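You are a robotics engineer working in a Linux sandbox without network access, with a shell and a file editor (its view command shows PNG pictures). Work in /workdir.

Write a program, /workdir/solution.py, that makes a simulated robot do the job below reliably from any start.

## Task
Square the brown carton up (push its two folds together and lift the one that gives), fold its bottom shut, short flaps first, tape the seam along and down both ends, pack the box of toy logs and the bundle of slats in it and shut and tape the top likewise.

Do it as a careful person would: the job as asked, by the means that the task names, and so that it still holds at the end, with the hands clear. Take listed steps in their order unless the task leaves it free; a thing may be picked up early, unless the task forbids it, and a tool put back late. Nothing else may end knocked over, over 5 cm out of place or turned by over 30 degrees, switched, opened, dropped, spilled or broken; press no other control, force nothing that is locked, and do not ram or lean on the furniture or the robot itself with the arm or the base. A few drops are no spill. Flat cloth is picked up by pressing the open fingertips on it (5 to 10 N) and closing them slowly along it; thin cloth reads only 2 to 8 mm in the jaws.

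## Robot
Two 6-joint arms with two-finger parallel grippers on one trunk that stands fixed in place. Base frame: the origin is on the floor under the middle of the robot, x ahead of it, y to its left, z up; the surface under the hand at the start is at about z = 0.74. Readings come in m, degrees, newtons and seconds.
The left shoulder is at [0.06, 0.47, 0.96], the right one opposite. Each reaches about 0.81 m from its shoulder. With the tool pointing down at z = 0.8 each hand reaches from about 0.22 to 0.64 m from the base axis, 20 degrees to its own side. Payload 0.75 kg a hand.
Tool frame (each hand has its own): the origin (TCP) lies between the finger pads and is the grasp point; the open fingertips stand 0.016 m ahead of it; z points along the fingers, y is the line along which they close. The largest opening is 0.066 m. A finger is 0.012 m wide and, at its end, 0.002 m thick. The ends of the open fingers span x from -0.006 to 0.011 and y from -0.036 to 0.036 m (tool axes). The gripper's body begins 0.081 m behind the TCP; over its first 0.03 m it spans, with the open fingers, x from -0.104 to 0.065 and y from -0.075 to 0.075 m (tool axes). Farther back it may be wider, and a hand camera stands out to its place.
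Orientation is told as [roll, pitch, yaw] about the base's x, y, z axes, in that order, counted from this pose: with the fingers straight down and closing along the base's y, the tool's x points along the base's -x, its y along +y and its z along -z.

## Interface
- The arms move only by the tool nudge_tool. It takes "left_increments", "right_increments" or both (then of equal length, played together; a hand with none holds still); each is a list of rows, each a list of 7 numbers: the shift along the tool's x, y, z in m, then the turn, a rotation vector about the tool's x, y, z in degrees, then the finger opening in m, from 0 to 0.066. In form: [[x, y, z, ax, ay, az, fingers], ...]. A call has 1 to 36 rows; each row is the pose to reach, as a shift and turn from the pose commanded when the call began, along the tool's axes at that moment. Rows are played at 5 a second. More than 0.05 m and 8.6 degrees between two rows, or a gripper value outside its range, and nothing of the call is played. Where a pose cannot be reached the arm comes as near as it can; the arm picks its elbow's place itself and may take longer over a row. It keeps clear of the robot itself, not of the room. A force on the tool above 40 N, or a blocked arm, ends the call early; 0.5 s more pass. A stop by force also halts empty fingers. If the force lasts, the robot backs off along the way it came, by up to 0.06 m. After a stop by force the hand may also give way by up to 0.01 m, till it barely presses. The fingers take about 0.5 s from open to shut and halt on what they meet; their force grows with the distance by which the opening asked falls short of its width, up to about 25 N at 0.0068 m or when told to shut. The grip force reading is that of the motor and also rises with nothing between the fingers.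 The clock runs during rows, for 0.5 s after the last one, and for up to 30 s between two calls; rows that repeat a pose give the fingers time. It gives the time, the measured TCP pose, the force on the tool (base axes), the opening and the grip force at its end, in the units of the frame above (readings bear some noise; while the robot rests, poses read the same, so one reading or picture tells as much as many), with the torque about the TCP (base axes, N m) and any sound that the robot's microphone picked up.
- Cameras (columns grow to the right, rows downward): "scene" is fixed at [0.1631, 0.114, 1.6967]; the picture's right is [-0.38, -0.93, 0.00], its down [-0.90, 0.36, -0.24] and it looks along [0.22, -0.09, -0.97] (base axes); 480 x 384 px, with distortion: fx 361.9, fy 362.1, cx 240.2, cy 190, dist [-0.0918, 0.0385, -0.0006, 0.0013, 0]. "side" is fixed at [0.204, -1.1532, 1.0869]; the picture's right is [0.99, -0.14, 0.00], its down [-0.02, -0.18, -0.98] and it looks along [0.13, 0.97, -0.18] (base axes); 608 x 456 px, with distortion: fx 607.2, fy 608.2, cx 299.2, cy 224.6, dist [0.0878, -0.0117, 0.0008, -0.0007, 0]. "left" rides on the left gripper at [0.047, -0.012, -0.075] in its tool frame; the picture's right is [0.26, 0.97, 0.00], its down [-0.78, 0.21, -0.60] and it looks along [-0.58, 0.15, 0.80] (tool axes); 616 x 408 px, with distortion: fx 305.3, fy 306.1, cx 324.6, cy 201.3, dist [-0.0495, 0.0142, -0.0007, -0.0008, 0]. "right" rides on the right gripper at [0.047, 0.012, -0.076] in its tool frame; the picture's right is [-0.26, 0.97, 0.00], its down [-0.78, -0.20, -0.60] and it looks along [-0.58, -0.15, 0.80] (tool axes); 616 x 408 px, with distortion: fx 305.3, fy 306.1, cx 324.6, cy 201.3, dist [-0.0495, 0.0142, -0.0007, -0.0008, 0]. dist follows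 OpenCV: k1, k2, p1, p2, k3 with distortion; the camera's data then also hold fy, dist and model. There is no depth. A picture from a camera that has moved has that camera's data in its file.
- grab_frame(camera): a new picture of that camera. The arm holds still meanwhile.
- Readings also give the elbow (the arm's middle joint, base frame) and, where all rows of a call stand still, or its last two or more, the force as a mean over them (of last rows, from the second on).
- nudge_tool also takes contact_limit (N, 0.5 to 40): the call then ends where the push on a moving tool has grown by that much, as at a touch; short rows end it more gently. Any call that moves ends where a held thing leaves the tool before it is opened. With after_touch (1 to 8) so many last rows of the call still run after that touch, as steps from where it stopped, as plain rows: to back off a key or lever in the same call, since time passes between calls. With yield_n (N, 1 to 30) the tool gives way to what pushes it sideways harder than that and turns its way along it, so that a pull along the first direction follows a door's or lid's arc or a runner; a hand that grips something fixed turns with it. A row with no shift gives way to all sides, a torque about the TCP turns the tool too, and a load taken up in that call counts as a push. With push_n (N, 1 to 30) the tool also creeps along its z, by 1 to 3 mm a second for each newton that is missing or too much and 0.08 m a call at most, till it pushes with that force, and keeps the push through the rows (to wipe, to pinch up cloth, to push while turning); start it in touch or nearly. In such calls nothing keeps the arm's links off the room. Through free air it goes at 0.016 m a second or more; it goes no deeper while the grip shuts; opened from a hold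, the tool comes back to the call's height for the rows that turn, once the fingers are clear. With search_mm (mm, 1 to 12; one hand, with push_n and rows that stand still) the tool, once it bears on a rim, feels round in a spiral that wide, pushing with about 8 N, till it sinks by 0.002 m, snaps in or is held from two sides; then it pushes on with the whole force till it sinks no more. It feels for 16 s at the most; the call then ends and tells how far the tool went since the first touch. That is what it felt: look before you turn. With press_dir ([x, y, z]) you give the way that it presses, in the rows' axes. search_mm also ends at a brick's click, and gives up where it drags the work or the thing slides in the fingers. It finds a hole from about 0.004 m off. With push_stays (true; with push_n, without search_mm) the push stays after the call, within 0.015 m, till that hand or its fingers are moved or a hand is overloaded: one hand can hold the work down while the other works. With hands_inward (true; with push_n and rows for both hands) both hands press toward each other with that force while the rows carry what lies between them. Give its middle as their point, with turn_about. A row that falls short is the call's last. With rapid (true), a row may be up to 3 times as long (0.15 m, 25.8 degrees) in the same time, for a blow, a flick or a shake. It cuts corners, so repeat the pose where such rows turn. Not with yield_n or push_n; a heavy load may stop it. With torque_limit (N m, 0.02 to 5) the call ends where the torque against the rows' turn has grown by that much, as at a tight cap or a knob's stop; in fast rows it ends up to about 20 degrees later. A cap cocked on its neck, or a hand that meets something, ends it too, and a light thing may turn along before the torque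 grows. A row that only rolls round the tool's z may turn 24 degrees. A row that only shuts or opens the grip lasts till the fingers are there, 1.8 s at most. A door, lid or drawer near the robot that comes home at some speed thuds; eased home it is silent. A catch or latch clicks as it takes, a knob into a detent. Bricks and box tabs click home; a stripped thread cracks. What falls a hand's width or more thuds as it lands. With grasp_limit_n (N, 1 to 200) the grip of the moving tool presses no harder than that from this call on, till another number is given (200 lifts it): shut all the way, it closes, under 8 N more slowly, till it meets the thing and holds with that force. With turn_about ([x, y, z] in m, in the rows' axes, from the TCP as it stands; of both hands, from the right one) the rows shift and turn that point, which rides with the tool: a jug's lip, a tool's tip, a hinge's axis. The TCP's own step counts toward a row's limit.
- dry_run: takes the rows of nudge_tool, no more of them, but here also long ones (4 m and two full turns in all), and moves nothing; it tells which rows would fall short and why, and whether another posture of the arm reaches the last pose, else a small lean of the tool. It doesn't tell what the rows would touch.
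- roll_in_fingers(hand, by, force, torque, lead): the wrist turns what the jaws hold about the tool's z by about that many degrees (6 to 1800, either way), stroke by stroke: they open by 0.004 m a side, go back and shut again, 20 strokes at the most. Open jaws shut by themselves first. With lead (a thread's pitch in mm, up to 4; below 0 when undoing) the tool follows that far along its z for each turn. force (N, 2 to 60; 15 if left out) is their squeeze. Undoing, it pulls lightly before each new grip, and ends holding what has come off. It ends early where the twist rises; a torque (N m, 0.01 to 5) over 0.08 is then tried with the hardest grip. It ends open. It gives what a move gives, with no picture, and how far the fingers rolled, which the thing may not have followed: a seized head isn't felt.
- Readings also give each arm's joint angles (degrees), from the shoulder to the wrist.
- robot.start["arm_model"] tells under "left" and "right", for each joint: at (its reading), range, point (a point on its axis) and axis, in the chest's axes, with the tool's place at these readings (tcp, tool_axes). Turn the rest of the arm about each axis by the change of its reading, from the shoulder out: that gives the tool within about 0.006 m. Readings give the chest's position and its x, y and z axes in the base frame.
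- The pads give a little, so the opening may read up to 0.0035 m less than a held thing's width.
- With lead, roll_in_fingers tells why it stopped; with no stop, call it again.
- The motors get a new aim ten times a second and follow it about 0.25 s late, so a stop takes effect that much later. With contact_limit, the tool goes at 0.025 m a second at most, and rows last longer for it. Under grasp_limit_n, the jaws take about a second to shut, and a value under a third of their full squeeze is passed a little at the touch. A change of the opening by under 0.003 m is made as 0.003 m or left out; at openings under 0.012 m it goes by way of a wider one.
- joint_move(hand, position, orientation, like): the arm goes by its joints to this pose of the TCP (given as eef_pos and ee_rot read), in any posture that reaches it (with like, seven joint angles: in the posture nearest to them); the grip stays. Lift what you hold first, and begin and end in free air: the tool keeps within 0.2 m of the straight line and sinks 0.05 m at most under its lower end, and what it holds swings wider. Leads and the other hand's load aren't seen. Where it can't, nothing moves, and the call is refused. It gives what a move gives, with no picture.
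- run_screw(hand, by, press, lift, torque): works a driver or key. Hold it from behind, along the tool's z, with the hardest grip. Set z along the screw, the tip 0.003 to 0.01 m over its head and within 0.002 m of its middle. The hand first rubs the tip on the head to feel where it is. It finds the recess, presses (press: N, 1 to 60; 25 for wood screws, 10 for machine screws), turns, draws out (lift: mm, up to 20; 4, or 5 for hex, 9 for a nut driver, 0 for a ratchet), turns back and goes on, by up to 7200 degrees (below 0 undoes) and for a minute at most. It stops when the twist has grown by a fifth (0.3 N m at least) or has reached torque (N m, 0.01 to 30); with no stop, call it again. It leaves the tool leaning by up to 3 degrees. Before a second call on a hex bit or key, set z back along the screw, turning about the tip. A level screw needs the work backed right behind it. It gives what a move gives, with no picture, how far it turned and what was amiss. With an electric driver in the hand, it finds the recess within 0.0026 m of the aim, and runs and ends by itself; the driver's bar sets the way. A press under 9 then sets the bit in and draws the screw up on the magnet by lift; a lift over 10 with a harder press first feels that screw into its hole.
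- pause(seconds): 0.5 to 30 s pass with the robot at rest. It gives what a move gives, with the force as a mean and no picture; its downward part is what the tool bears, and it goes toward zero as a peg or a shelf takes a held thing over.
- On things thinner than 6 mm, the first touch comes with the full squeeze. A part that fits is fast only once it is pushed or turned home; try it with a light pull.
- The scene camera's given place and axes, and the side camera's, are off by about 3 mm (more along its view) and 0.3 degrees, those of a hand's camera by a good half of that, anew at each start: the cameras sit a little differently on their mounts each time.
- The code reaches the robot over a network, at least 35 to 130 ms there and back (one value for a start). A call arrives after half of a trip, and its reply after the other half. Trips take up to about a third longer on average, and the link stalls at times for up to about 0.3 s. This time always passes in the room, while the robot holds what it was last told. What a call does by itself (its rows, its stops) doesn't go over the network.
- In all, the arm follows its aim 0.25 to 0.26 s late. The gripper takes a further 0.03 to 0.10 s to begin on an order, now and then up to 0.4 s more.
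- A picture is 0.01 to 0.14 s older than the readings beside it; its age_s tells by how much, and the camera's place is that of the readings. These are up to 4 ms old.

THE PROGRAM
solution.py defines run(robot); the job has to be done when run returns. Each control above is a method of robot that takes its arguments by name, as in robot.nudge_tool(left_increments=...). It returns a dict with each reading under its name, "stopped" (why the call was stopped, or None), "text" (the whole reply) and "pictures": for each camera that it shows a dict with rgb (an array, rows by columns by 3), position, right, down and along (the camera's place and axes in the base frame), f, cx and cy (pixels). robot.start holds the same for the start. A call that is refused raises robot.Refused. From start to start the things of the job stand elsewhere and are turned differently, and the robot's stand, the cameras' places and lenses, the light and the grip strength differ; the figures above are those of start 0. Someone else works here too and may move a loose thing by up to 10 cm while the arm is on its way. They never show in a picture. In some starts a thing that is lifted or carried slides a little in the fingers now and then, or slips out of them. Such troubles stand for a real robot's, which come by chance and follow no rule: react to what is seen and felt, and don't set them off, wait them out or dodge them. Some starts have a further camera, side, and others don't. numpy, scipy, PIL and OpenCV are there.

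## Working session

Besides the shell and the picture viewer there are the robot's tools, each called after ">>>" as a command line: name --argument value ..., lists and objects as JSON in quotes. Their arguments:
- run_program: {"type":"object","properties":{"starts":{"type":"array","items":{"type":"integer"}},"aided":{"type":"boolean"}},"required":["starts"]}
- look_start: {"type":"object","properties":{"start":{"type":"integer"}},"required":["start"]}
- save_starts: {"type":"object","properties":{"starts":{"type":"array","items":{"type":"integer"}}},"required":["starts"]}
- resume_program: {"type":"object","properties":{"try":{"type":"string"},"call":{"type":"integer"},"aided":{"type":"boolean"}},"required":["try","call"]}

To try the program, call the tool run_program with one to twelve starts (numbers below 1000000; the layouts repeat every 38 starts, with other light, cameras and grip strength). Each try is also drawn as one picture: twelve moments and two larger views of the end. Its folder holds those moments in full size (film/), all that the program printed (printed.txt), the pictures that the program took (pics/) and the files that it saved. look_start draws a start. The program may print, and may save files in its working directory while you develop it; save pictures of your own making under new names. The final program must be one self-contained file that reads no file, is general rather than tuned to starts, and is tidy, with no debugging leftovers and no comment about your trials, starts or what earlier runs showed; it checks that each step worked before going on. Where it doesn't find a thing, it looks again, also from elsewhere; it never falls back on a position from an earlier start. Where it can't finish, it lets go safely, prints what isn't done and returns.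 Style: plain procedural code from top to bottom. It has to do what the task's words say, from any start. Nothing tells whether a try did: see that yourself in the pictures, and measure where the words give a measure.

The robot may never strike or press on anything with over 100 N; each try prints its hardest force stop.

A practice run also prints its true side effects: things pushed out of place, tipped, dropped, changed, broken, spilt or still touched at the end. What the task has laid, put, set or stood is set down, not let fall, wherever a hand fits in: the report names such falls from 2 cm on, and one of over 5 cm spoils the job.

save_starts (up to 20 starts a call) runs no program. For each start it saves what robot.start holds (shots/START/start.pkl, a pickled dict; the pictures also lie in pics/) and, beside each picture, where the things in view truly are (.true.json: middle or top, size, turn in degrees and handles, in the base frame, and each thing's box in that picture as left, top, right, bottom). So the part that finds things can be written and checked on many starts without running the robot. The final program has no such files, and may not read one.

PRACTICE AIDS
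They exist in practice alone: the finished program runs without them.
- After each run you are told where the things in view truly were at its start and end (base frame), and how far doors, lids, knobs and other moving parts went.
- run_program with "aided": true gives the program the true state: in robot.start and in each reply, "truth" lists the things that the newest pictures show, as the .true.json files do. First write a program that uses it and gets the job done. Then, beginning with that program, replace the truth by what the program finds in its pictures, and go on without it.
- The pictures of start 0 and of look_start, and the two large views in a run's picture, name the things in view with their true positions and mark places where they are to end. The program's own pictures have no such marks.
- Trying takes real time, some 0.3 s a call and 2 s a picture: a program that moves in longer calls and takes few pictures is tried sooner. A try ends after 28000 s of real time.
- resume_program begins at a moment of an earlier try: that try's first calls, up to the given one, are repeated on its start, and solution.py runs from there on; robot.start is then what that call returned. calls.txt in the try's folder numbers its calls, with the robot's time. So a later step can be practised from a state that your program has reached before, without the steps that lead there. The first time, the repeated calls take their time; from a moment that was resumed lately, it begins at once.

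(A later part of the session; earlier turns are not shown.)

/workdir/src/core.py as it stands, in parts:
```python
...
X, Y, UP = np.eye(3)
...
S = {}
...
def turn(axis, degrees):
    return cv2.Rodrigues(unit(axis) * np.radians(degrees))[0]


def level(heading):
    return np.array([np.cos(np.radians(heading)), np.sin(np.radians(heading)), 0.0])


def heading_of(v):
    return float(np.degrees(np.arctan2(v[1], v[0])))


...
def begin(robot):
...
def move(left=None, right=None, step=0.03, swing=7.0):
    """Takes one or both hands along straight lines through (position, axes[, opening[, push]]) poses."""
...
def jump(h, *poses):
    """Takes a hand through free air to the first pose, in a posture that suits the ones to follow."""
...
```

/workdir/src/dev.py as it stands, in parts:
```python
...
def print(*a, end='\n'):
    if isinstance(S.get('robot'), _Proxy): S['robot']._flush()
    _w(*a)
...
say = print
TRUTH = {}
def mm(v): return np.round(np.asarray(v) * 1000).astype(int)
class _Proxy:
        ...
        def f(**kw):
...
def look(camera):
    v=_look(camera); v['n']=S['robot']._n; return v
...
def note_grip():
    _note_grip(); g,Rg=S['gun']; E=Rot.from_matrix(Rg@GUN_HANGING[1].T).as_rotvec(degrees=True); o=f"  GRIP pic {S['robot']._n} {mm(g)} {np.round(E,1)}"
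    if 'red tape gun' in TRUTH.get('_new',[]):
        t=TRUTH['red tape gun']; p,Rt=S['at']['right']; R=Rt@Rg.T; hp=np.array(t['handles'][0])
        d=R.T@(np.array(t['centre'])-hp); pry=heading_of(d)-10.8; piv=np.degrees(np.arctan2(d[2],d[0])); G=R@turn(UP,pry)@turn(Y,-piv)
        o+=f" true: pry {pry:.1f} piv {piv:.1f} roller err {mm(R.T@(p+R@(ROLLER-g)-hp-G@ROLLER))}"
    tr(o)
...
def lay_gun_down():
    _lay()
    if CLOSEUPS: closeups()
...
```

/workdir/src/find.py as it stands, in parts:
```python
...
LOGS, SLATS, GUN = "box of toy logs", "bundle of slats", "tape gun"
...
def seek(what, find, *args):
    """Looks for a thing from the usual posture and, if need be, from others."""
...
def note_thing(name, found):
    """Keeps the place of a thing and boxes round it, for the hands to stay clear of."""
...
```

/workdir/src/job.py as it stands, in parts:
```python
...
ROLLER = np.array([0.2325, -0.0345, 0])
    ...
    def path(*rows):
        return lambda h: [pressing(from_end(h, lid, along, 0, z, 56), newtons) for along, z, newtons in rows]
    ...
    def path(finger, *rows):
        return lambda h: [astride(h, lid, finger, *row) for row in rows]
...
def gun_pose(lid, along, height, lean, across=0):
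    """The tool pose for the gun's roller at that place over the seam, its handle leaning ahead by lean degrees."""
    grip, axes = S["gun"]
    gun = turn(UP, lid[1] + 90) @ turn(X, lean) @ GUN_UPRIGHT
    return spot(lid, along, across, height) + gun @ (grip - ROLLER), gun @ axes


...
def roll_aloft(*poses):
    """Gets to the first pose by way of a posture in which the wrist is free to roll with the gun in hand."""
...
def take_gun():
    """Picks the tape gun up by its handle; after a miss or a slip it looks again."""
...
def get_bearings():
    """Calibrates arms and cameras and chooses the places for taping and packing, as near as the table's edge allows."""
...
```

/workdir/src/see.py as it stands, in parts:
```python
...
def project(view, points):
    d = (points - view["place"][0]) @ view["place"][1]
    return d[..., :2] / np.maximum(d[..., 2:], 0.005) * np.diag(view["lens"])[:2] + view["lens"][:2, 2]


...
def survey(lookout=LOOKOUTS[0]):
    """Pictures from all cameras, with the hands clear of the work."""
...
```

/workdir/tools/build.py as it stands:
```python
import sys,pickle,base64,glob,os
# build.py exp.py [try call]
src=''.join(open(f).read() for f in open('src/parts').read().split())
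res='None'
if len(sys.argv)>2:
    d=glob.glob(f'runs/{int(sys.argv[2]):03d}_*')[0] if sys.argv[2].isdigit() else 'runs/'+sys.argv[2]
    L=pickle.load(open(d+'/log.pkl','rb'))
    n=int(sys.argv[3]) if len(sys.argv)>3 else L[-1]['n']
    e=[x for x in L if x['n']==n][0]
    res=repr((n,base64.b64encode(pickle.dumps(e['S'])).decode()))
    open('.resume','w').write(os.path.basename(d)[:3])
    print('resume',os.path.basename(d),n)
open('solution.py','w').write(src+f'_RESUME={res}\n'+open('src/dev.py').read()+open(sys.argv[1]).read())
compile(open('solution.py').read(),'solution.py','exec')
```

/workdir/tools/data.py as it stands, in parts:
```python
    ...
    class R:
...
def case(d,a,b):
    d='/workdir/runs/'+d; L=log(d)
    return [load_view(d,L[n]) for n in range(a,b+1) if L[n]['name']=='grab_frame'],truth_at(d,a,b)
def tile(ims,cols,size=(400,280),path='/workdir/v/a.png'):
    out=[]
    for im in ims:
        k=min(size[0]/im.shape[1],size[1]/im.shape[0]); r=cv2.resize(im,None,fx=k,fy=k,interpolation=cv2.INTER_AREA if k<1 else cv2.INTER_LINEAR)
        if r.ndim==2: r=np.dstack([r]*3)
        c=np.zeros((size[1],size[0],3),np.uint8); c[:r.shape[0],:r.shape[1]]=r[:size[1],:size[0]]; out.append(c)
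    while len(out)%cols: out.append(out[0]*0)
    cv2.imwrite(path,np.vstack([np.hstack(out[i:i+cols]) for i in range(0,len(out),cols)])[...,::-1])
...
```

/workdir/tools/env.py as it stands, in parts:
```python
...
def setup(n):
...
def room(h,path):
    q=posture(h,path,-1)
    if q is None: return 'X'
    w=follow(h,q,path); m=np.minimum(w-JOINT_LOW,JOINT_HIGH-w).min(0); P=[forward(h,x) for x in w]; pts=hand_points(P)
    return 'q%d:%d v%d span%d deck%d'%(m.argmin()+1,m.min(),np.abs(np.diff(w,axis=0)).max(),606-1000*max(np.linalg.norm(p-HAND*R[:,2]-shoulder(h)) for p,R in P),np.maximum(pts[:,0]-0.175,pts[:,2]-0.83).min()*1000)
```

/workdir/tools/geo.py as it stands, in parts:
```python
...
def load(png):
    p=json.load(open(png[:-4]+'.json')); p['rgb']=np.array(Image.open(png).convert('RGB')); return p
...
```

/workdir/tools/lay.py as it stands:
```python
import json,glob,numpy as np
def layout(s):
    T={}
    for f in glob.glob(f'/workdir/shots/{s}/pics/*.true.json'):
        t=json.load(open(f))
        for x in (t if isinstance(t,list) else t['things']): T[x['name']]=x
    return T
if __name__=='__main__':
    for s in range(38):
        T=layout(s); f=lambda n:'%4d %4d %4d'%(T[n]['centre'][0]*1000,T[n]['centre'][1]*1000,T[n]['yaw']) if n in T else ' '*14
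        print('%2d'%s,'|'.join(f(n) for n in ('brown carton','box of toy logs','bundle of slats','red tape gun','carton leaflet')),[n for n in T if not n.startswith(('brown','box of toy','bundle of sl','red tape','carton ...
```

View /workdir/v/a.png

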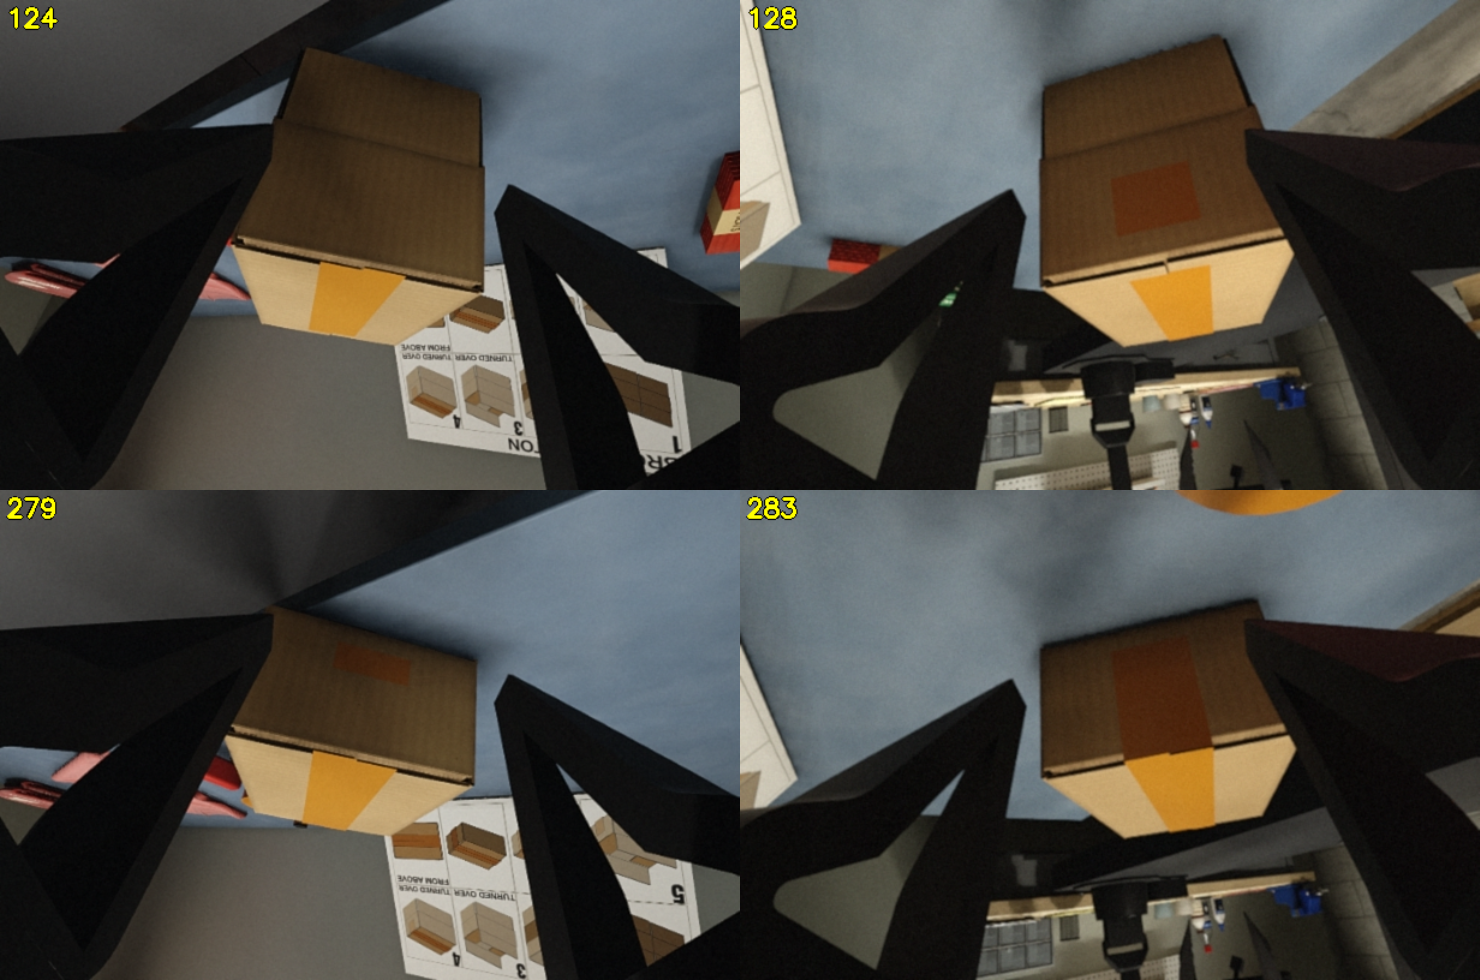

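```bash
cd /workdir && awk '/-- tape_seam/,/-- lay_gun_down/' runs/081_start2/log.txt | cut -c1-200; ls runs/081_start2/film | head -20; ls exp/*.py | xargs grep -l "tape\|gun_pose" 
```

```text
-- tape_seam
#90 t193 | r [567 -325 1126] e[0 -1 -2] a0.2 F[2 -1 1] w21.8
  GRIP pic 92 [33  2 -7] [-0.   0.3 -0.4] true: pry -0.3 piv -1.2 roller err [1 2 4] bt=3 lw=91 | C[ 355 -132  856] y136 gun[ 554 -321 1066  135   91]
#93 t197 | r [586 -347 969] e[1 -1 0] a0.4 F[3 0 0] w21.8
  GRIP pic 95 [31  1 -9] [-0.   0.4 -1.5] true: pry -1.0 piv -1.1 roller err [3 5 6] bt=3 lw=91 | C[ 355 -132  856] y136 gun[ 557 -328  918  135   91]
#96 t199 | r [564 -328 975] e[4 -9 3] a2.2 F[19 -6 -5] w22.3 heard: rip
#97 t204 | r [539 -299 1067] e[0 1 1] a0.4 F[14 -1 -3] w22.1 heard: rip
#98 t212 | r [431 -198 1106] e[-1 -1 12] a2.0 F[9 3 6] w21.8 heard: snap, rip, rip
#99 t214 | r [410 -178 1107] e[0 -1 12] a2.1 F[8 4 5] w21.8 heard: rip
#100 t218 | l [363 -63 962] e[0 0 0] a0.2 F[-9 10 -2] w0.0
#101 t220 | l [364 -67 921] e[1 -4 19] a2.1 F[0 2 16] w0.0
#102 t225 | r [339 -113 1106] e[-2 -2 12] a1.8 F[-2 -2 -4] w21.8 heard: rip, rip, rip
#103 t232 | r [220  3 1085] e[0 0 -1] a0.5 F[0 -12 -8] w21.8
#104 t238 | r [150  69 1020] e[0 0 -2] a0.8 F[3 -17 -5] w21.8
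#105 t241 | r [154 64 975] e[-4 1 -2] a1.1 F[-2 -3 -2] w22.0
#106 t244 | r [158 61 977] e[-5 2 0] a1.4 F[-3 5 -1] w22.5
#107 t250 | r [227  -3 1054] e[0 0 1] a0.5 F[0 13 -2] w22.5 heard: snap
#108 t253 | r [243 -18 1158] e[2 -1 0] a0.1 F[0  1 -10] w22.3
#109 t257 | r [553 -314 1169] e[0 -1 -2] a0.4 F[-14  0 -13] w21.8
  GRIP pic 111 [32  0 -7] [0.  1.4 0.7] true: pry 0.1 piv -1.7 roller err [0 3 6] bt=1 ft=2 lw=91 | C[ 354 -135  856] y136 gun[ 542 -312 1107  135   91]
#112 t262 | l [224 -12 1042] e[1 0 0] a0.1 F[1 0 -5] w66.1
-- lay_gun_down
-- tape_seam
#245 t530 | r [564 -333 1056] e[0 -1 -2] a0.4 F[2 1 1] w21.8
  GRIP pic 247 [33  1 -9] [-0.   0.9 -0.1] true: pry 0.0 piv -1.0 roller err [2 2 5] bt=90 ft=90 lt=90 rt=90 lw=91 | C[ 358 -135  787] y135 gun[ 550 -331  996  135   90]
#248 t533 | r [581 -354 902] e[-1 -1 0] a0.3 F[-10  2 -3] w21.8
  GRIP pic 250 [ 30   1 -10] [-0.   0.9 -0.9] true: pry -0.5 piv -1.3 roller err [5 3 6] bt=90 ft=90 lt=90 rt=90 lw=91 | C[ 358 -135  787] y135 gun[ 553 -335  851  133   91]
#251 t536 | r [563 -337 906] e[5 -10  3] a2.2 F[16 -6 -8] w22.0 heard: rip
#252 t540 | r [539 -306 998] e[1 0 1] a0.2 F[14 0 -5] w21.8 heard: rip, rip, rip
#253 t548 | r [436 -200 1037] e[1 0 12] a2.2 F[10 2 5] w21.8 heard: rip, rip
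#254 t550 | r [415 -178 1037] e[1 1 12] a2.1 F[9 3 4] w21.8 heard: rip
#255 t554 | l [370 -63 891] e[0 1 -1] a0.3 F[-9 9 1] w0.0
#256 t557 | l [373 -67 852] e[3 -3 20] a2.0 F[-2 4 17] w0.0
#257 t561 | r [349 -111 1037] e[1 0 12] a2.2 F[-5 -8 0] w21.8 heard: rip, rip, rip
#258 t569 | r [231  8 1017] e[0 0 -1] a0.7 F[0 -12 -6] w21.8
#259 t574 | r [163 78 951] e[0 -1 -1] a0.8 F[2 -12 -3] w21.8
#260 t577 | r [166 73 907] e[-4 2 -1] a1.3 F[-3 2 -1] w22.0
#261 t581 | r [170 70 909] e[-5 3 1] a1.9 F[-3 5 -1] w22.3
#262 t586 | r [237  4 985] e[0 1 0] a0.6 F[0 14 -5] w22.7 heard: snap, rip
#263 t590 | r [251 -13 1089] e[0 -1 0] a0.7 F[1 4 -7] w22.3 heard: snap
#264 t594 | r [550 -322 1099] e[-2 -1 -3] a0.2 F[-12  1 -10] w21.8
  GRIP pic 266 [31  1 -5] [0.  3.9 0.6] true: pry -0.4 piv -3.9 roller err [ 2  3 10] bt=90 ft=90 lt=90 rt=90 lw=91 | C[ 358 -135  787] y134 gun[ 538 -321 1037  133   91]
#267 t599 | l [232 -8 972] e[0 -1 0] a0.3 F[2 -10 -1] w66.1
-- lay_gun_down
00_0s.png
01_38s.png
02_81s.png
03_120s.png
04_176s.png
05_257s.png
06_350s.png
07_407s.png
08_461s.png
09_510s.png
10_569s.png
11_636s.png
exp/e19.py
exp/e29.py
exp/e30.py
exp/e31.py
exp/e32.py
exp/e33.py
exp/e34.py
exp/f7.py
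exp/g5.py
exp/g6.py
exp/g7.py
```

```bash
cd /workdir && cat tools/geo.py | head -60; ls -la tools/leafref.png; grep -n "def tape_seam" -A32 src/job_i1.py
```

```text
import numpy as np, cv2, json, pickle
from PIL import Image
def load(png):
    p=json.load(open(png[:-4]+'.json')); p['rgb']=np.array(Image.open(png).convert('RGB')); return p
def project(p,P):
    P=np.asarray(P,float); d=P-np.array(p['position'])
    x=d@np.array(p['right']);y=d@np.array(p['down']);z=d@np.array(p['along'])
    zz=np.where(z>1e-3,z,np.nan)
    x=x/zz;y=y/zz
    k1,k2,p1,p2,k3=p.get('dist',[0]*5)
    r2=x*x+y*y; k=1+k1*r2+k2*r2**2+k3*r2**3
    xd=x*k+2*p1*x*y+p2*(r2+2*x*x); yd=y*k+p1*(r2+2*y*y)+2*p2*x*y
    return np.stack([p['f']*xd+p['cx'],p.get('fy',p['f'])*yd+p['cy']],-1)
def ray(p,uv):
    uv=np.asarray(uv,float).reshape(-1,1,2)
    K=np.array([[p['f'],0,p['cx']],[0,p.get('fy',p['f']),p['cy']],[0,0,1]])
    n=cv2.undistortPoints(uv,K,np.array(p.get('dist',[0]*5),float)).reshape(-1,2)
    return n[:,:1]*np.array(p['right'])+n[:,1:]*np.array(p['down'])+np.array(p['along'])
def onplane(p,uv,z):
    r=ray(p,uv); o=np.array(p['position']); return o+r*((z-o[2])/r[:,2:])
def ortho(p,z=0.745,x0=0.1,x1=0.9,y0=-0.7,y1=0.45,res=0.002,grid=True):
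    xs=np.arange(x1,x0,-res); ys=np.arange(y1,y0,-res)
    X,Y=np.meshgrid(xs,ys,indexing='ij')
    uv=project(p,np.stack([X,Y,np.full_like(X,z)],-1)).astype(np.float32)
    uv=np.nan_to_num(uv,nan=-1)
    im=cv2.remap(p['rgb'],uv[...,0],uv[...,1],cv2.INTER_CUBIC)
    if grid:
        for x in np.arange(np.ceil(x0*10)/10,x1,0.1):
            for y in np.arange(np.ceil(y0*10)/10,y1,0.1):
                cv2.drawMarker(im,(int(round((y1-y)/res)),int(round((x1-x)/res))),(255,255,0) if abs(y)>1e-6 else (0,255,255),cv2.MARKER_CROSS,5)
    return im
def truecam(d,n,cam):
    import glob
    if str(d).isdigit(): d=glob.glob(f'runs/{int(d):03d}_*')[0]
    p=load(f'{d}/p{n:04d}_{cam}.png')
    if cam in ('left','right'):
        S=[x for x in pickle.load(open(d+'/log.pkl','rb')) if x['n']==n][0]['S']
        (p0,r0),(p1,r1)=S['read'][cam],S['at'][cam]; M=r1@r0.T
        p['position']=p1+M@(np.array(p['position'])-p0)
        for k in ('right','down','along'): p[k]=M@np.array(p[k])
    return p
def gridview(p,z,x0,x1,y0,y1,res,step=0.02):
    im=ortho(p,z,x0,x1,y0,y1,res,False); im=(255*(im/255.)**0.65).astype(np.uint8)
    for x in np.arange(np.ceil(x0/step)*step,x1,step):
        for y in np.arange(np.ceil(y0/step)*step,y1,step):
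            cv2.circle(im,(int(round((y1-y)/res)),int(round((x1-x)/res))),1,(0,255,255),-1)
        cv2.putText(im,'%d'%round(x*1000),(0,int((x1-x)/res)+4),0,0.4,(255,255,0))
    for y in np.arange(np.ceil(y0/step)*step,y1,step): cv2.putText(im,'%d'%round(y*1000),(int((y1-y)/res)-14,10),0,0.35,(255,255,0))
    return im
-rw-r--r-- 1 agent agent 176103 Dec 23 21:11 tools/leafref.png
317:def tape_seam(lid):
318-    """Rolls tape up the right end, along the seam and down the left end, and cuts it there."""
319-    def roll(*rows, **options):
320-        S["heard"] = ""
321-        move(right=[gun_pose(lid, *row) for row in rows], **{"step": 0.005, "swing": 3, **options})
322-        watch("roll", lid)
323-    roll_aloft(*taping_path(lid))
324-    S["gun"] = gun_in_hand()
325-    roll((-160, 10, -40), (-145, -40, -48), step=0.015, swing=4)
326-    S["gun"] = gun_in_hand()
327-    roll((-108, -40, -48))
328-    roll((-108, -15, -48), (-108, 5, -45), (-108, 17, -35))
329-    roll((-103, 16, -22), (-96, 10, -14), (-88, 2, -10), (-80, -2, -10), (-5, -2, -10))
330-    move(left=[from_end("left", lid, 60, 0, 30), from_end("left", lid, 80, 30, 40, 0), side_hold(lid, 40)], step=0.012, swing=5)
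331-    move(left=side_hold(lid, -20), step=0.006)
332-    roll((90, -2, -10))
333-    roll((106, 0, 0), (116, -2, 10), (117, -4, 25), (116, 0, 65))
334-    gun_in_hand()
335-    roll((110, -2, 65), (106, -44, 65))
336-    if "rip" not in S["heard"]:
337-        roll((108, -10, 65), (99, -10, 65), (99, -44, 65))
338-    roll((106, -43, 45), (108, -43, 30))
339-    roll((135, -38, 22), (140, 50, 15), step=0.01)
340-    move(right=[gun_pose(lid, 60, 80, 0), gun_pose(lid, -170, 90, -20)], step=0.025)
341-    move(left=[side_hold(lid, 40), from_end("left", lid, 170, 0, 120, 66, 50)], step=0.02)
342-
343-
344-def close_side(shape, shut, box, top):
345-    lid = raised(box, top)
346-    fold_short_flaps(shape, lid, 12 if top > 0.87 else 3)
347-    fold_long_flaps(lid)
348-    jump("right", LOOKOUT["right"])
349-    box = find_carton([look("scene"), look("right")], shut, box)
```

View /workdir/tools/leafref.png

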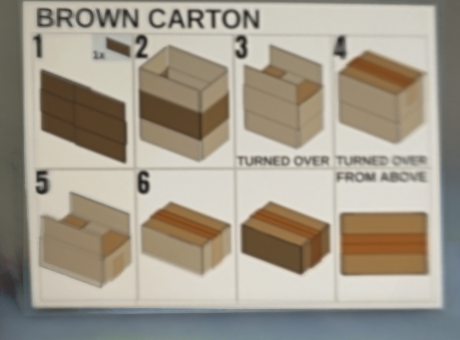

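```bash
cd /workdir && for d in runs/0[56]*; do if grep -q roller $d/log.txt; then echo "## $d"; awk '/heard|roller/' $d/log.txt | sed -E 's/ (bt|ft|lw|lt|rt|bb|fb|lb|rb)=[-0-9]+//g; s/\| C.*//; s/#([0-9]+) t[0-9]+ \| r \[[^]]*\] e\[[^]]*\] a[0-9.]+/#\1/; s/ pry.*//; s/ read \[[^]]*\]//' | tr '\n' ' ' | sed -E 's/ +/ /g; s/pic [0-9]+ roller/@/g; s/heard: //g; s/ w[0-9.]+//g' | cut -c1-900; echo; fi; done | head -60
```

```text
## runs/050_start2
 @ [-148 -1 -54] lean -47 @ [-120 1 -55] lean -46 #67 F[2 -2 -11] rip @ [-121 2 -28] lean -44 @ [-111 3 13] lean -33 #71 F[8 1 6] rip, rip @ [-79 0 14] lean -12 #73 F[8 3 7] rip, rip, rip @ [ 2 2 15] lean -12 #77 F[-4 -7 0] rip, rip, rip @ [100 3 14] lean -13 @ [130 -4 -2] lean 9 @ [130 -4 -14] lean 47 @ [123 1 -15] lean 47 @ [124 0 -58] lean 46 #87 F[-2 17 -2] snap @ [128 0 -53] lean 31 @ [138 0 -46] lean 16 @ [149 0 49] lean 12 

## runs/051_start2
 @ [-148 1 -54] lean -47 @ [-121 0 -56] lean -45 #67 F[2 -2 -10] rip @ [-121 -1 -29] lean -44 #69 F[7 -1 -6] rip @ [-111 1 14] lean -34 #71 F[8 2 6] rip @ [-80 -1 14] lean -11 #73 F[5 1 3] rip, rip, rip @ [ 3 -1 15] lean -12 #77 F[-2 -7 1] rip, rip, rip @ [99 0 14] lean -13 @ [124 -4 -4] lean 8 @ [123 -7 -19] lean 53 @ [124 -4 -24] lean 50 #85 F[-2 -4 -1] rip @ [123 -4 -72] lean 50 @ [125 -4 -61] lean 38 @ [137 -3 -52] lean 22 #91 F[0 1 -10] snap @ [158 1 49] lean 10 

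## runs/060_start2
 @ [-146 -2 -52] lean -48 #187 F[15 -6 -7] rip @ [-121 1 -54] lean -46 #189 F[2 -2 -11] rip, snap, rip @ [-120 -1 -25] lean -45 #191 F[13 -1 -5] rip @ [-109 2 15] lean -34 #193 F[12 -2 4] rip @ [-111 3 9] lean -5 @ [-105 0 10] lean 13 #199 F[-5 -9 -6] snap @ [ 82 -82 16] lean -9 @ [114 -79 16] lean 11 @ [120 -84 14] lean 58 @ [118 -83 14] lean 56 @ [ 114 -103 -4] lean 62 @ [ 114 -102 -10] lean 50 @ [ 118 -102 -15] lean 28 @ [145 -16 46] lean 13 

## runs/061_start2
 @ [-145 -3 -20] lean -48 #189 F[14 -5 -8] rip @ [-121 1 -26] lean -46 @ [-121 0 -20] lean -44 #193 F[12 0 -5] rip @ [-111 -1 13] lean -34 #195 F[12 -3 5] rip @ [-111 3 9] lean -5 @ [-107 -1 10] lean 13 

## runs/062_start2
 @ [-104 1 16] lean -25 @ [-96 1 15] lean -18 @ [-85 0 15] lean -12 @ [-79 1 15] lean -10 #207 F[3 -1 10] rip @ [-67 4 16] lean -13 #210 F[10 4 4] rip @ [-39 2 16] lean -14 #213 F[8 4 4] rip, rip @ [ 6 1 16] lean -13 

## runs/063_start2
 @ [-121 -1 -50] lean -45 #191 F[1 -2 -11] rip @ [-121 0 -47] lean -44 @ [-121 1 -42] lean -44 #195 F[4 -3 -11] snap, rip @ [-122 0 -41] lean -43 #197 F[2 -3 -11] rip @ [-122 -2 -35] lean -43 @ [-121 -1 -27] lean -44 #201 F[10 3 0] rip @ [-93 0 16] lean -15 #203 F[9 2 4] rip @ [-74 5 15] lean -12 #205 F[6 2 2] rip @ [-35 1 15] lean -12 

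## runs/064_start2
#207 F[8 4 4] rip @ [ 4 1 15] lean -12 #211 F[-4 -8 3] rip, rip, rip @ [104 2 16] lean -14 @ [127 -3 -3] lean 7 @ [123 -6 -20] lean 52 @ [122 -6 -20] lean 51 @ [124 -6 -51] lean 50 @ [125 -3 -47] lean 38 #223 F[0 17 -5] snap @ [131 -3 -41] lean 22 @ [153 -2 -35] lean 17 @ [157 -1 49] lean 10 

## runs/065_start2
 @ [124 -4 -4] lean 8 @ [124 -5 -11] lean 62 #84 F[-4 28 -4] rip @ [123 -3 -16] lean 60 #86 F[-4 26 -4] rip @ [123 -5 -32] lean 59 @ [123 -3 -32] lean 60 @ [123 -3 -45] lean 60 @ [123 -4 -50] lean 60 @ [123 -4 -57] lean 60 @ [123 -5 -54] lean 50 @ [124 -4 -52] lean 41 @ [128 0 -50] lean 33 #102 F[0 16 -1] snap @ [131 -1 -48] lean 25 @ [153 1 -41] lean 16 @ [156 -1 49] lean 10 

## runs/066_start2
 @ [-148 -2 -46] lean -47 @ [-121 0 -47] lean -45 #69 F[14 -1 -2] rip @ [-113 2 13] lean -33 #71 F[10 3 7] rip, rip, rip #72 F[7 4 6] rip @ [ 0 1 14] lean -12 #76 F[2 -1 2] rip, rip, rip @ [96 1 14] lean -12 @ [124 0 -11] lean 61 #81 F[-5 5 -1] rip, rip @ [124 2 -60] lean 59 #83 F[-2 14 -2] snap @ [132 3 -47] lean 23 @ [157 1 50] lean 10 @ [-146 -2 -43] lean -48 #197 F[14 -7 -8] rip @ [-120 0 -45] lean -46 #199 F[12 -1 -6] snap, rip @ [-111 -1 13] lean -33 @ [-8 -2 8] lean -10 #206 F[-4 -8 -3] snap @ [88 0 0] lean -10 @ [113 -4 -2] lean 65 @ [88 -1 -5] lean 74 @ [71 6 -4] lean 40 @ [139 -7 49] lean 15 

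## runs/066_start23
 @ [-146 -1 -37] lean -49 #67 F[17 -5 -5] rip @ [-120 -1 -46] lean -45 #69 F[13 -1 -2] rip, rip @ [-112 -1 13] lean -33 #71 F[8 2 8] rip, rip #72 F[8 2 7] rip @ [-2 -2 14] lean -11 #76 F[3 0 3] rip, rip, rip @ [96 -4 15] lean -12 @ [125 -17 -16] lean 60 #81 F[-5 6 0] rip @ [124 -35 -59] lean 59 #83 F[-5 10 -5] snap @ [136 -32 -47] lean 23 @ [147 -6 49] lean 12 

## runs/067_start18
 @ [-147 -1 -47] lean -47 #109 F[19 -5 -5] rip @ [-121 -3 -48] lean -44 @ [-112 0 15] lean -33 #113 F[10 3 6] snap, rip, rip, rip #114 F[9 3 5] rip @ [-1 0 14] lean -11 #116 t212 | l [361 -64 962] e[-1 0 0] a0.3 F[-9 10 -1] rip, rip #118 F[7 4 6] rip, rip, rip @ [96 0 14] lean -12 @ [127 -3 -4] lean 62 @ [125 -2 -55] lean 60 #127 F[-2 -2 -2] rip @ [125 0 -62] lean 58 @ [133 -3 -46] lean 23 #131 F[0 2 -10] snap @ [157 -4 52] lean 10 

## runs/067_start32
 @ [-146 0 -44] lean -48 #109 F[18 -5 -5] rip @ [-120 -1 -44] lean -45 @ [-113 -2 14] lean -32 #113 F[9 3 6] snap, rip, rip, rip #114 F[10 3 7] rip @ [ 0 -4 14] lean -11 #118 F[7 4 6] rip, rip, rip @ [97 -2 14] lean -12 @ [125 -9 -8] lean 63 @ [121 -10 -56] lean 62 @ [120 -14 -61] lean 60 #129 F[0 13 -4] snap @ [129 -13 -47] lean 25 @ [156 -16 51] lean 11 @ [-146 -2 -43] lean -48 #280 F[17 -5 -7] rip @ [-122 -1 -47] lean -45 @ [-115 0 11] lean -32 #284 F[9 2 4] snap, rip, rip, rip, rip #285 F[9 3 5] rip @ [ 0 0 16] lean -11 #289 F[7 3 5] rip, rip, rip @ [97 0 15] lean -12 @ [126 -13 -9] lean 63 @ [123 -11 -57] lean 62 #298 F[-3 5 0] rip, snap, rip @ [124 -14 -67] lean 58 @ [133 -14 -48] lean 24 #302 F[0 3 -7] snap @ [157 -2 49] lean 10 

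## runs/067_start33
 @ [-146 0 -46] lean -48 @ [-121 0 -48] lean -45 @ [-113 0 11] lean -33 #113 F[9 2 8] rip, rip, rip #114 F[8 1 7] rip @ [-1 1 15] lean -11 #118 F[-3 -6 3] rip, rip, rip @ [100 6 15] lean -13 @ [122 -3 -12] lean 62 @ [122 -15 -61] lean 60 #127 F[-2 4 0] rip @ [123 -26 -68] lean 57 @ [135 -17 -49] lean 23 @ [156 4 48] lean 10 #133 F[-10 0 -10] snap @ [-145 -2 -42] lean -48 #296 F[14 -6 -7] rip @ [-121 0 -46] lean -45 @ [-114 2 11] lean -33 #300 F[12 -7 -2] snap, rip @ [-117 -11 -5] lean 15 #303 t544 | l [373 -74 893] e[-2 -2 2] a0.3 F[-10 11 1] rip @ [ 93 -44 1] lean -11 @ [119 -46 -9] lean 62 @ [107 -47 -52] lean 63 @ [ 99 -49 -54] lean 63 @ [115 -46 -47] lean 27 @ [147 -46 49] lean 12 

## runs/067_start4
 @ [-146 -1 -46] lean -47 @ [-121 -3 -46] lean -45 #126 F[13 -1 -2] rip, rip @ [-111 -2 15] lean -34 #128 F[8 3 6] rip, rip, rip #129 F[8 4 7] rip @ [-1 0 15] lean -11 #133 F[-3 -7 2] rip, rip, rip @ [96 0 14] lean -12 @ [125 -10 -3] lean 63 @ [122 -13 -48] lean 62 #142 F[-5 5 0] rip @ [123 -23 -54] lean 60 @ [130 -21 -43] lean 25 @ [152 -10 54] lean 12 #148 F[-12 -1 -12] snap 

## runs/067_start9
 @ [-145 -2 -41] lean -48 #122 F[14 -6 -5] rip @ [-121 -2 -45] lean -46 #124 F[12 0 -5] rip, rip @ [-112 -2 14] lean -33 #126 F[7 2 6] rip, rip, rip @ [-2 -2 15] lean -11 #129 t224 | l [370 -73 961] e[0 1 0] a0.3 F[-9 13 -3] rip #131 F[-3 -6 3] rip, rip, rip @ [96 1 15] lean -12 @ [121 -11 -4] lean 63 #138 F[-4 4 0] rip, rip @ [122 -16 -55] lean 61 #140 F[-4 13 -4] snap @ [129 -19 -43] lean 25 @ [146 -17 54] lean 13 
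```

```bash
cd /workdir && python3 - <<'EOF'
import sys; sys.path.insert(0,'tools')
from data import *
d='081_start2'
ims=[]
for n in (84,239):
    V,T=case(d,n,n); v=V[0]; t=T['red tape gun']; hp=np.array(t['handles'][0]); R=turn(UP,t['yaw'])
    xs=np.arange(-80,290,0.33); ys=np.arange(100,-90,-0.33)
    for z in (0.0,):
        P=hp+np.dstack([*np.meshgrid(xs/1000,ys/1000),np.full((len(ys),len(xs)),z)])@R.T
        im=cv2.remap(v['rgb'],project(v,P).astype(np.float32),None,cv2.INTER_CUBIC); im=(255*(im/255.)**0.7).astype(np.uint8)
        for x in range(-80,290,20):
            for y in range(-80,100,20): cv2.circle(im,(int((x+80)/.33),int((100-y)/.33)),1,(0,255,255),-1)
        cv2.circle(im,(int((232.5+80)/.33),int((134.5)/.33)),int(13/.33),(255,0,255),1)
        ims.append(im)
    print(v['camera'],R.T@(v['place'][0]-hp))
ims=[ims[0],cv2.resize(V[0]['rgb'],None,fx=1.8,fy=1.8)]
tile(ims,1,(1125,600))
EOF
ls runs/0[2-4]*/ -d | tr '\n' ' '; grep -ln "gun" exp/*.py | tr '\n' ' '
```

```text
right [ 0.019 -0.016  0.259]
right [ 0.02  -0.019  0.259]
runs/020_start2/ runs/021_start2/ runs/022_start2/ runs/023_start2/ runs/024_start2/ runs/025_start2/ runs/026_start2/ runs/027_start2/ runs/028_start2/ runs/029_start2/ runs/030_start2/ runs/031_start2/ runs/032_start2/ runs/033_start2/ runs/034_start2/ runs/035_start2/ runs/036_start2/ runs/037_start2/ runs/038_start2/ runs/039_start2/ runs/040_start2/ runs/041_start2/ runs/042_start2/ runs/043_start2/ runs/044_start2/ runs/045_start2/ runs/046_start2/ runs/047_start2/ runs/048_start2/ runs/049_start2/ exp/e15.py exp/e16.py exp/e19.py exp/e29.py exp/e30.py exp/e31.py exp/e32.py exp/e33.py exp/e34.py exp/f7.py exp/g5.py exp/g6.py exp/g7.py exp/i1.py 
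```

View /workdir/v/a.png

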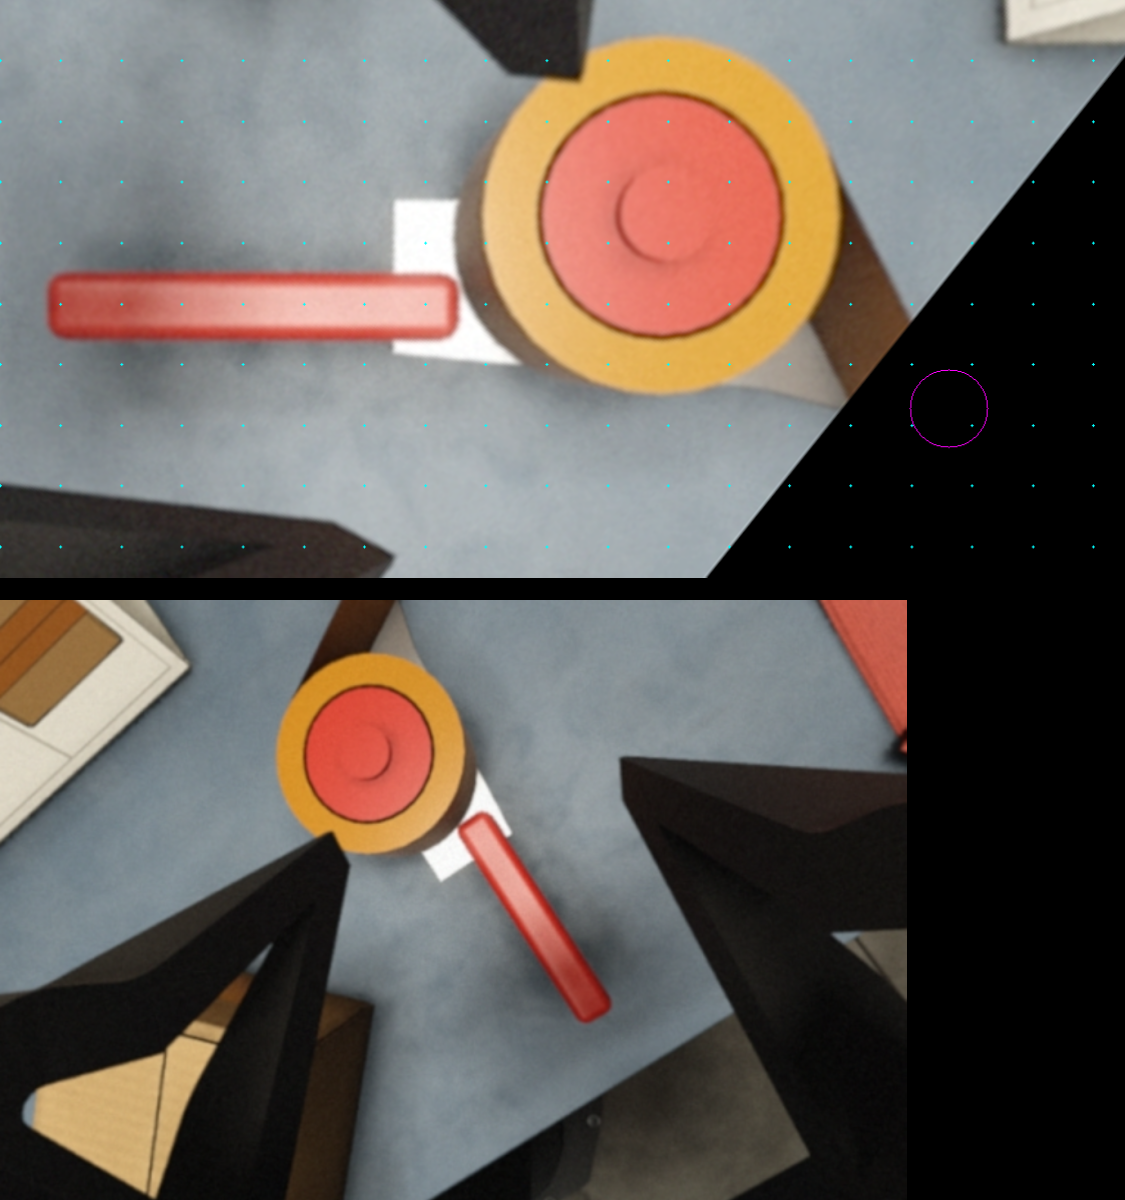

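```bash
cd /workdir && cat > /tmp/t4.py <<'EOF'
import sys; sys.path.insert(0,'/workdir/tools')
from geo import *
import glob,os
rows=[]
for d in sorted(glob.glob('runs/0[0-6]*')):
    if not os.path.exists(d+'/log.pkl'): continue
    try: L=pickle.load(open(d+'/log.pkl','rb'))
    except Exception: continue
    for e in L:
        if e['name']!='grab_frame': continue
        t=[t for t in e['reply'].get('truth',[]) if t['name']=='red tape gun']
        if not t or abs(t[0]['tilt'])>3: continue
        t=t[0]; f=glob.glob(f"{d}/p{e['n']:04d}_*.json")
        if not f: continue
        p=json.load(open(f[0])); a=np.radians(t['yaw']); R=np.array([[np.cos(a),-np.sin(a),0],[np.sin(a),np.cos(a),0],[0,0,1]])
        P=np.array(t['handles'][0])+R@[0.23,-0.035,0]; uv=project(p,P); dist=np.linalg.norm(P-p['position'])
        if 40<uv[0]<560 and 40<uv[1]<370 and dist<0.33: rows.append((round(dist,3),f[0],np.round(uv),np.round(R.T@(p['position']-P),2)))
for r in sorted(rows,key=lambda r:r[0])[:25]: print(r)
EOF
python3 /tmp/t4.py; sed -n 1,40p exp/e19.py | cut -c1-200
```

```text
(np.float64(0.181), 'runs/015_start2/p0007_right.json', array([258., 166.]), array([-0.12, -0.07,  0.11]))
(np.float64(0.224), 'runs/015_start2/p0005_right.json', array([252., 251.]), array([-0.07,  0.08,  0.2 ]))
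(np.float64(0.276), 'runs/024_start2/p0023_right.json', array([372., 276.]), array([-0.27,  0.04,  0.03]))
(np.float64(0.323), 'runs/017_start2/p0003_right.json', array([370., 213.]), array([-0.32,  0.04,  0.01]))
(np.float64(0.323), 'runs/017_start2/p0006_right.json', array([372., 212.]), array([-0.32,  0.04,  0.01]))
(np.float64(0.324), 'runs/015_start2/p0003_right.json', array([292., 347.]), array([-0.15,  0.09,  0.27]))
def experiment():
    known(2)
    first=True
    for u,dip,zt in ((0.04,90,0.7435),(0.0,90,0.7435),(0.045,55,0.745),(0.045,90,0.76)):
        snap('side'); t=TRUTH['red tape gun']; hp=np.array(t['handles'][0]); yaw=t['yaw']
        R=aim(yaw,dip); p=hp+level(yaw)*u; p[2]=zt; p=p-0.016*R[:,2]
        if first: jump('right',p+UP*0.12,R); first=False
        move(right=[(p+UP*0.08,R),(p,R)],step=0.012)
        move(right=[(p,R,0.0)]*4)
        move(right=(p+UP*0.05,R),step=0.01); snap('side','right'); say(TRUTH['red tape gun']['handles'],mm(S['at']['right'][0]))
        move(right=(p,R),step=0.01)
        move(right=[(p,R,0.05)]*3+[(p+UP*0.06,R,0.05)])
```

```bash
cd /workdir && python3 - <<'EOF'
import sys; sys.path.insert(0,'tools')
from data import *
import geo
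ims=[]
for f in ('runs/015_start2/p0007_right.png','runs/015_start2/p0005_right.png'):
    im=cv2.imread(f)[...,::-1]; ims.append((255*(im/255.)**0.7).astype(np.uint8))
ims=[cv2.resize(ims[0][40:300,100:480],None,fx=3,fy=3,interpolation=cv2.INTER_CUBIC),cv2.resize(ims[1][140:400,100:480],None,fx=3,fy=3,interpolation=cv2.INTER_CUBIC)]
tile(ims,1,(1000,680))
EOF
```

```text
(no output)
```

View /workdir/v/a.png

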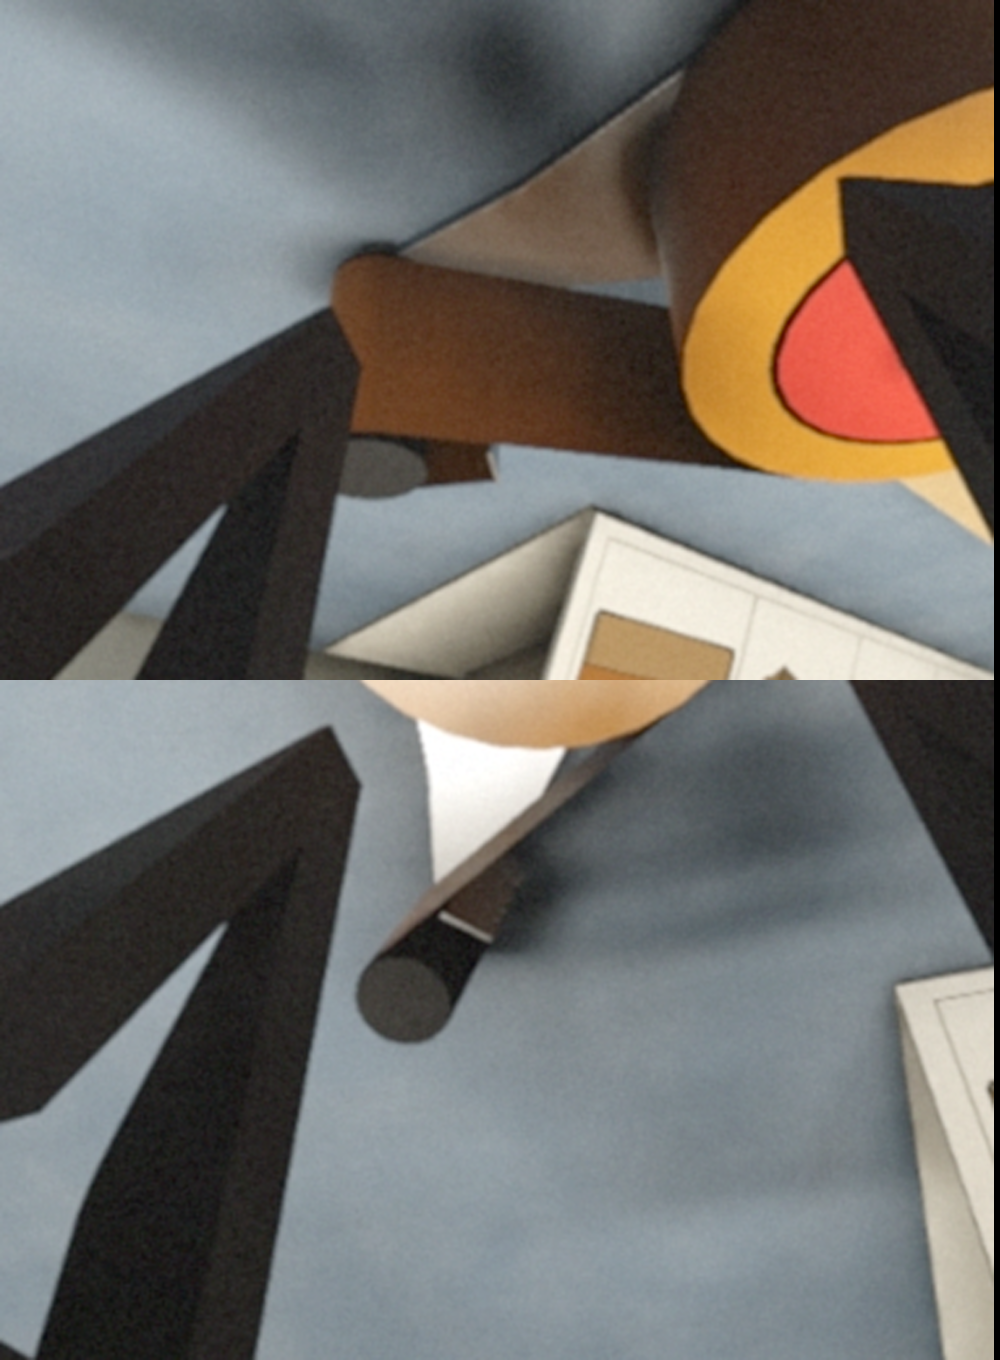

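```bash
cd /workdir && cat > /tmp/t1.py <<'EOF'
import sys; sys.path.insert(0,'/workdir/tools')
from env import *
setup(2)
for x in (0.355,0.437,0.52):
  for hd in (90,):
    lid=(np.array([x,-0.08,0.752]),hd)
    for lean in (-40,-25,-10,20,40,55):
        print(x,hd,lean,[room('right',[gun_pose(lid,a,40,lean),gun_pose(lid,a,0,lean)]).split(' v')[0] for a in (-160,-80,0,80,160)])
EOF
python3 /tmp/t1.py
```

```text
0.355 90 -40 ['q3:18', 'q3:20', 'q3:28', 'q3:40', 'q2:49']
0.355 90 -25 ['q3:23', 'q6:24', 'q6:34', 'q6:41', 'q2:48']
0.355 90 -10 ['q3:34', 'q3:45', 'q3:59', 'q2:51', 'q2:38']
0.355 90 20 ['q5:56', 'q2:48', 'q2:34', 'X', 'X']
0.355 90 40 ['q5:37', 'q2:25', 'X', 'X', 'X']
0.355 90 55 ['q2:22', 'q2:0', 'X', 'X', 'X']
0.437 90 -40 ['q3:35', 'q4:36', 'q3:42', 'q2:51', 'q2:43']
0.437 90 -25 ['q3:39', 'X', 'q6:53', 'q2:51', 'q2:41']
0.437 90 -10 ['q3:47', 'q3:57', 'q2:54', 'q2:44', 'q2:30']
0.437 90 20 ['q2:52', 'q2:41', 'q2:26', 'X', 'X']
0.437 90 40 ['q2:32', 'q2:17', 'X', 'X', 'X']
0.437 90 55 ['q2:15', 'X', 'X', 'X', 'X']
0.52 90 -40 ['q2:51', 'q2:50', 'q4:35', 'q2:42', 'q2:35']
0.52 90 -25 ['q3:56', 'q2:55', 'q2:49', 'q2:42', 'q2:32']
0.52 90 -10 ['q2:59', 'q2:53', 'q2:45', 'q2:34', 'q2:18']
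0.52 90 20 ['q2:42', 'q2:31', 'X', 'X', 'X']
0.52 90 40 ['q2:23', 'X', 'X', 'X', 'X']
0.52 90 55 ['q2:0', 'X', 'X', 'X', 'X']
```

```bash
cd /workdir && cat >> src/dev.py <<'EOF'
def roller(lid,cam='scene'):
    """true roller position in the lid's axes"""
    look(cam); t=TRUTH['red tape gun']; hp=np.array(t['handles'][0]); R=S['at']['right'][1]@S['gun'][1].T
    d=R.T@(np.array(t['centre'])-hp); pry=heading_of(d)-10.8; piv=np.degrees(np.arctan2(d[2],d[0]))
    G=R@turn(UP,pry)@turn(Y,-piv); c,yaw=lid; f=lambda p:mm([(p-c)@level(yaw),(p-c)@level(yaw-90),(p-c)[2]])
    lean=np.degrees(np.arctan2(-G[:,0]@level(yaw),-G[2,0]))
    return f"pic {S['robot']._n} roller {f(hp+G@ROLLER)} read {f(S['at']['right'][0]+R@(ROLLER-S['gun'][0]))} lean {lean:.0f} pry {pry:.0f} piv {piv:.0f}"
EOF
cat > exp/m1.py <<'EOF'
def experiment(robot):
    begin(robot); get_bearings()
    note_thing(GUN,seek(GUN,find_thing,GUN)); take_gun()
    def go(*rows,pic=False,step=0.005):
        S['heard']=''; move(right=[gun_pose(lid,*r) for r in rows],step=step,swing=3)
        h=S['heard']; say('>>',rows[-1],'|',h,'|',roller(lid) if pic else '')
    lid=(np.array([0.52,-0.08,0.752]),90)
    roll_aloft(gun_pose(lid,-160,60,-10),gun_pose(lid,-160,0,-10),gun_pose(lid,160,0,-10)); note_grip()
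    for z in (20,16,14,12,10,8,6,4,2): go((-160,z,-10),pic=z in(16,10,2))
    go((-125,2,-10),pic=True)
    a=-125
    for gap_ in (10,20,35,55):
        go((a,20,-10),(a+gap_,20,-10)); go((a+gap_,2,-10)); a+=gap_+30; go((a,2,-10))
    for z in (30,45,60,80,100,130,170): go((a,z,-10),step=0.01)
    lid=(np.array([0.355,-0.08,0.752]),90)
    jump('right',gun_pose(lid,-160,120,-20),gun_pose(lid,-160,0,-20),gun_pose(lid,100,0,-40)); look('scene'); say('pic',S['robot']._n)
    go((-160,30,-20),step=0.02); a=-160
    for lean in (-20,-25,-30,-34,-38,-42):
        go((a,2,lean)); a+=50; go((a,2,lean),pic=True)
    go((a,40,-42)); go((a,150,-10),step=0.02)
    lid=(np.array([0.437,-0.08,0.752]),90)
    jump('right',gun_pose(lid,-160,120,30),gun_pose(lid,-160,0,40),gun_pose(lid,-60,0,30))
    go((-165,30,45),step=0.02); go((-165,2,45),pic=True); go((-130,2,45),pic=True); go((-130,2,30)); go((-95,2,30),pic=True); go((-95,2,0))
    go((-60,9,0),pic=True); go((-25,9,0),pic=True); go((-25,2,0)); go((10,2,0)); go((0,2,0)); go((-10,2,0)); go((-25,2,0)); go((40,2,0));
    go((40,2,0,10)); go((80,2,0,10)); go((80,150,-10),step=0.02)
    lay_gun_down(); survey(); say('pic',S['robot']._n)
EOF
python3 tools/build.py exp/m1.py
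```

```text
(no output)
```

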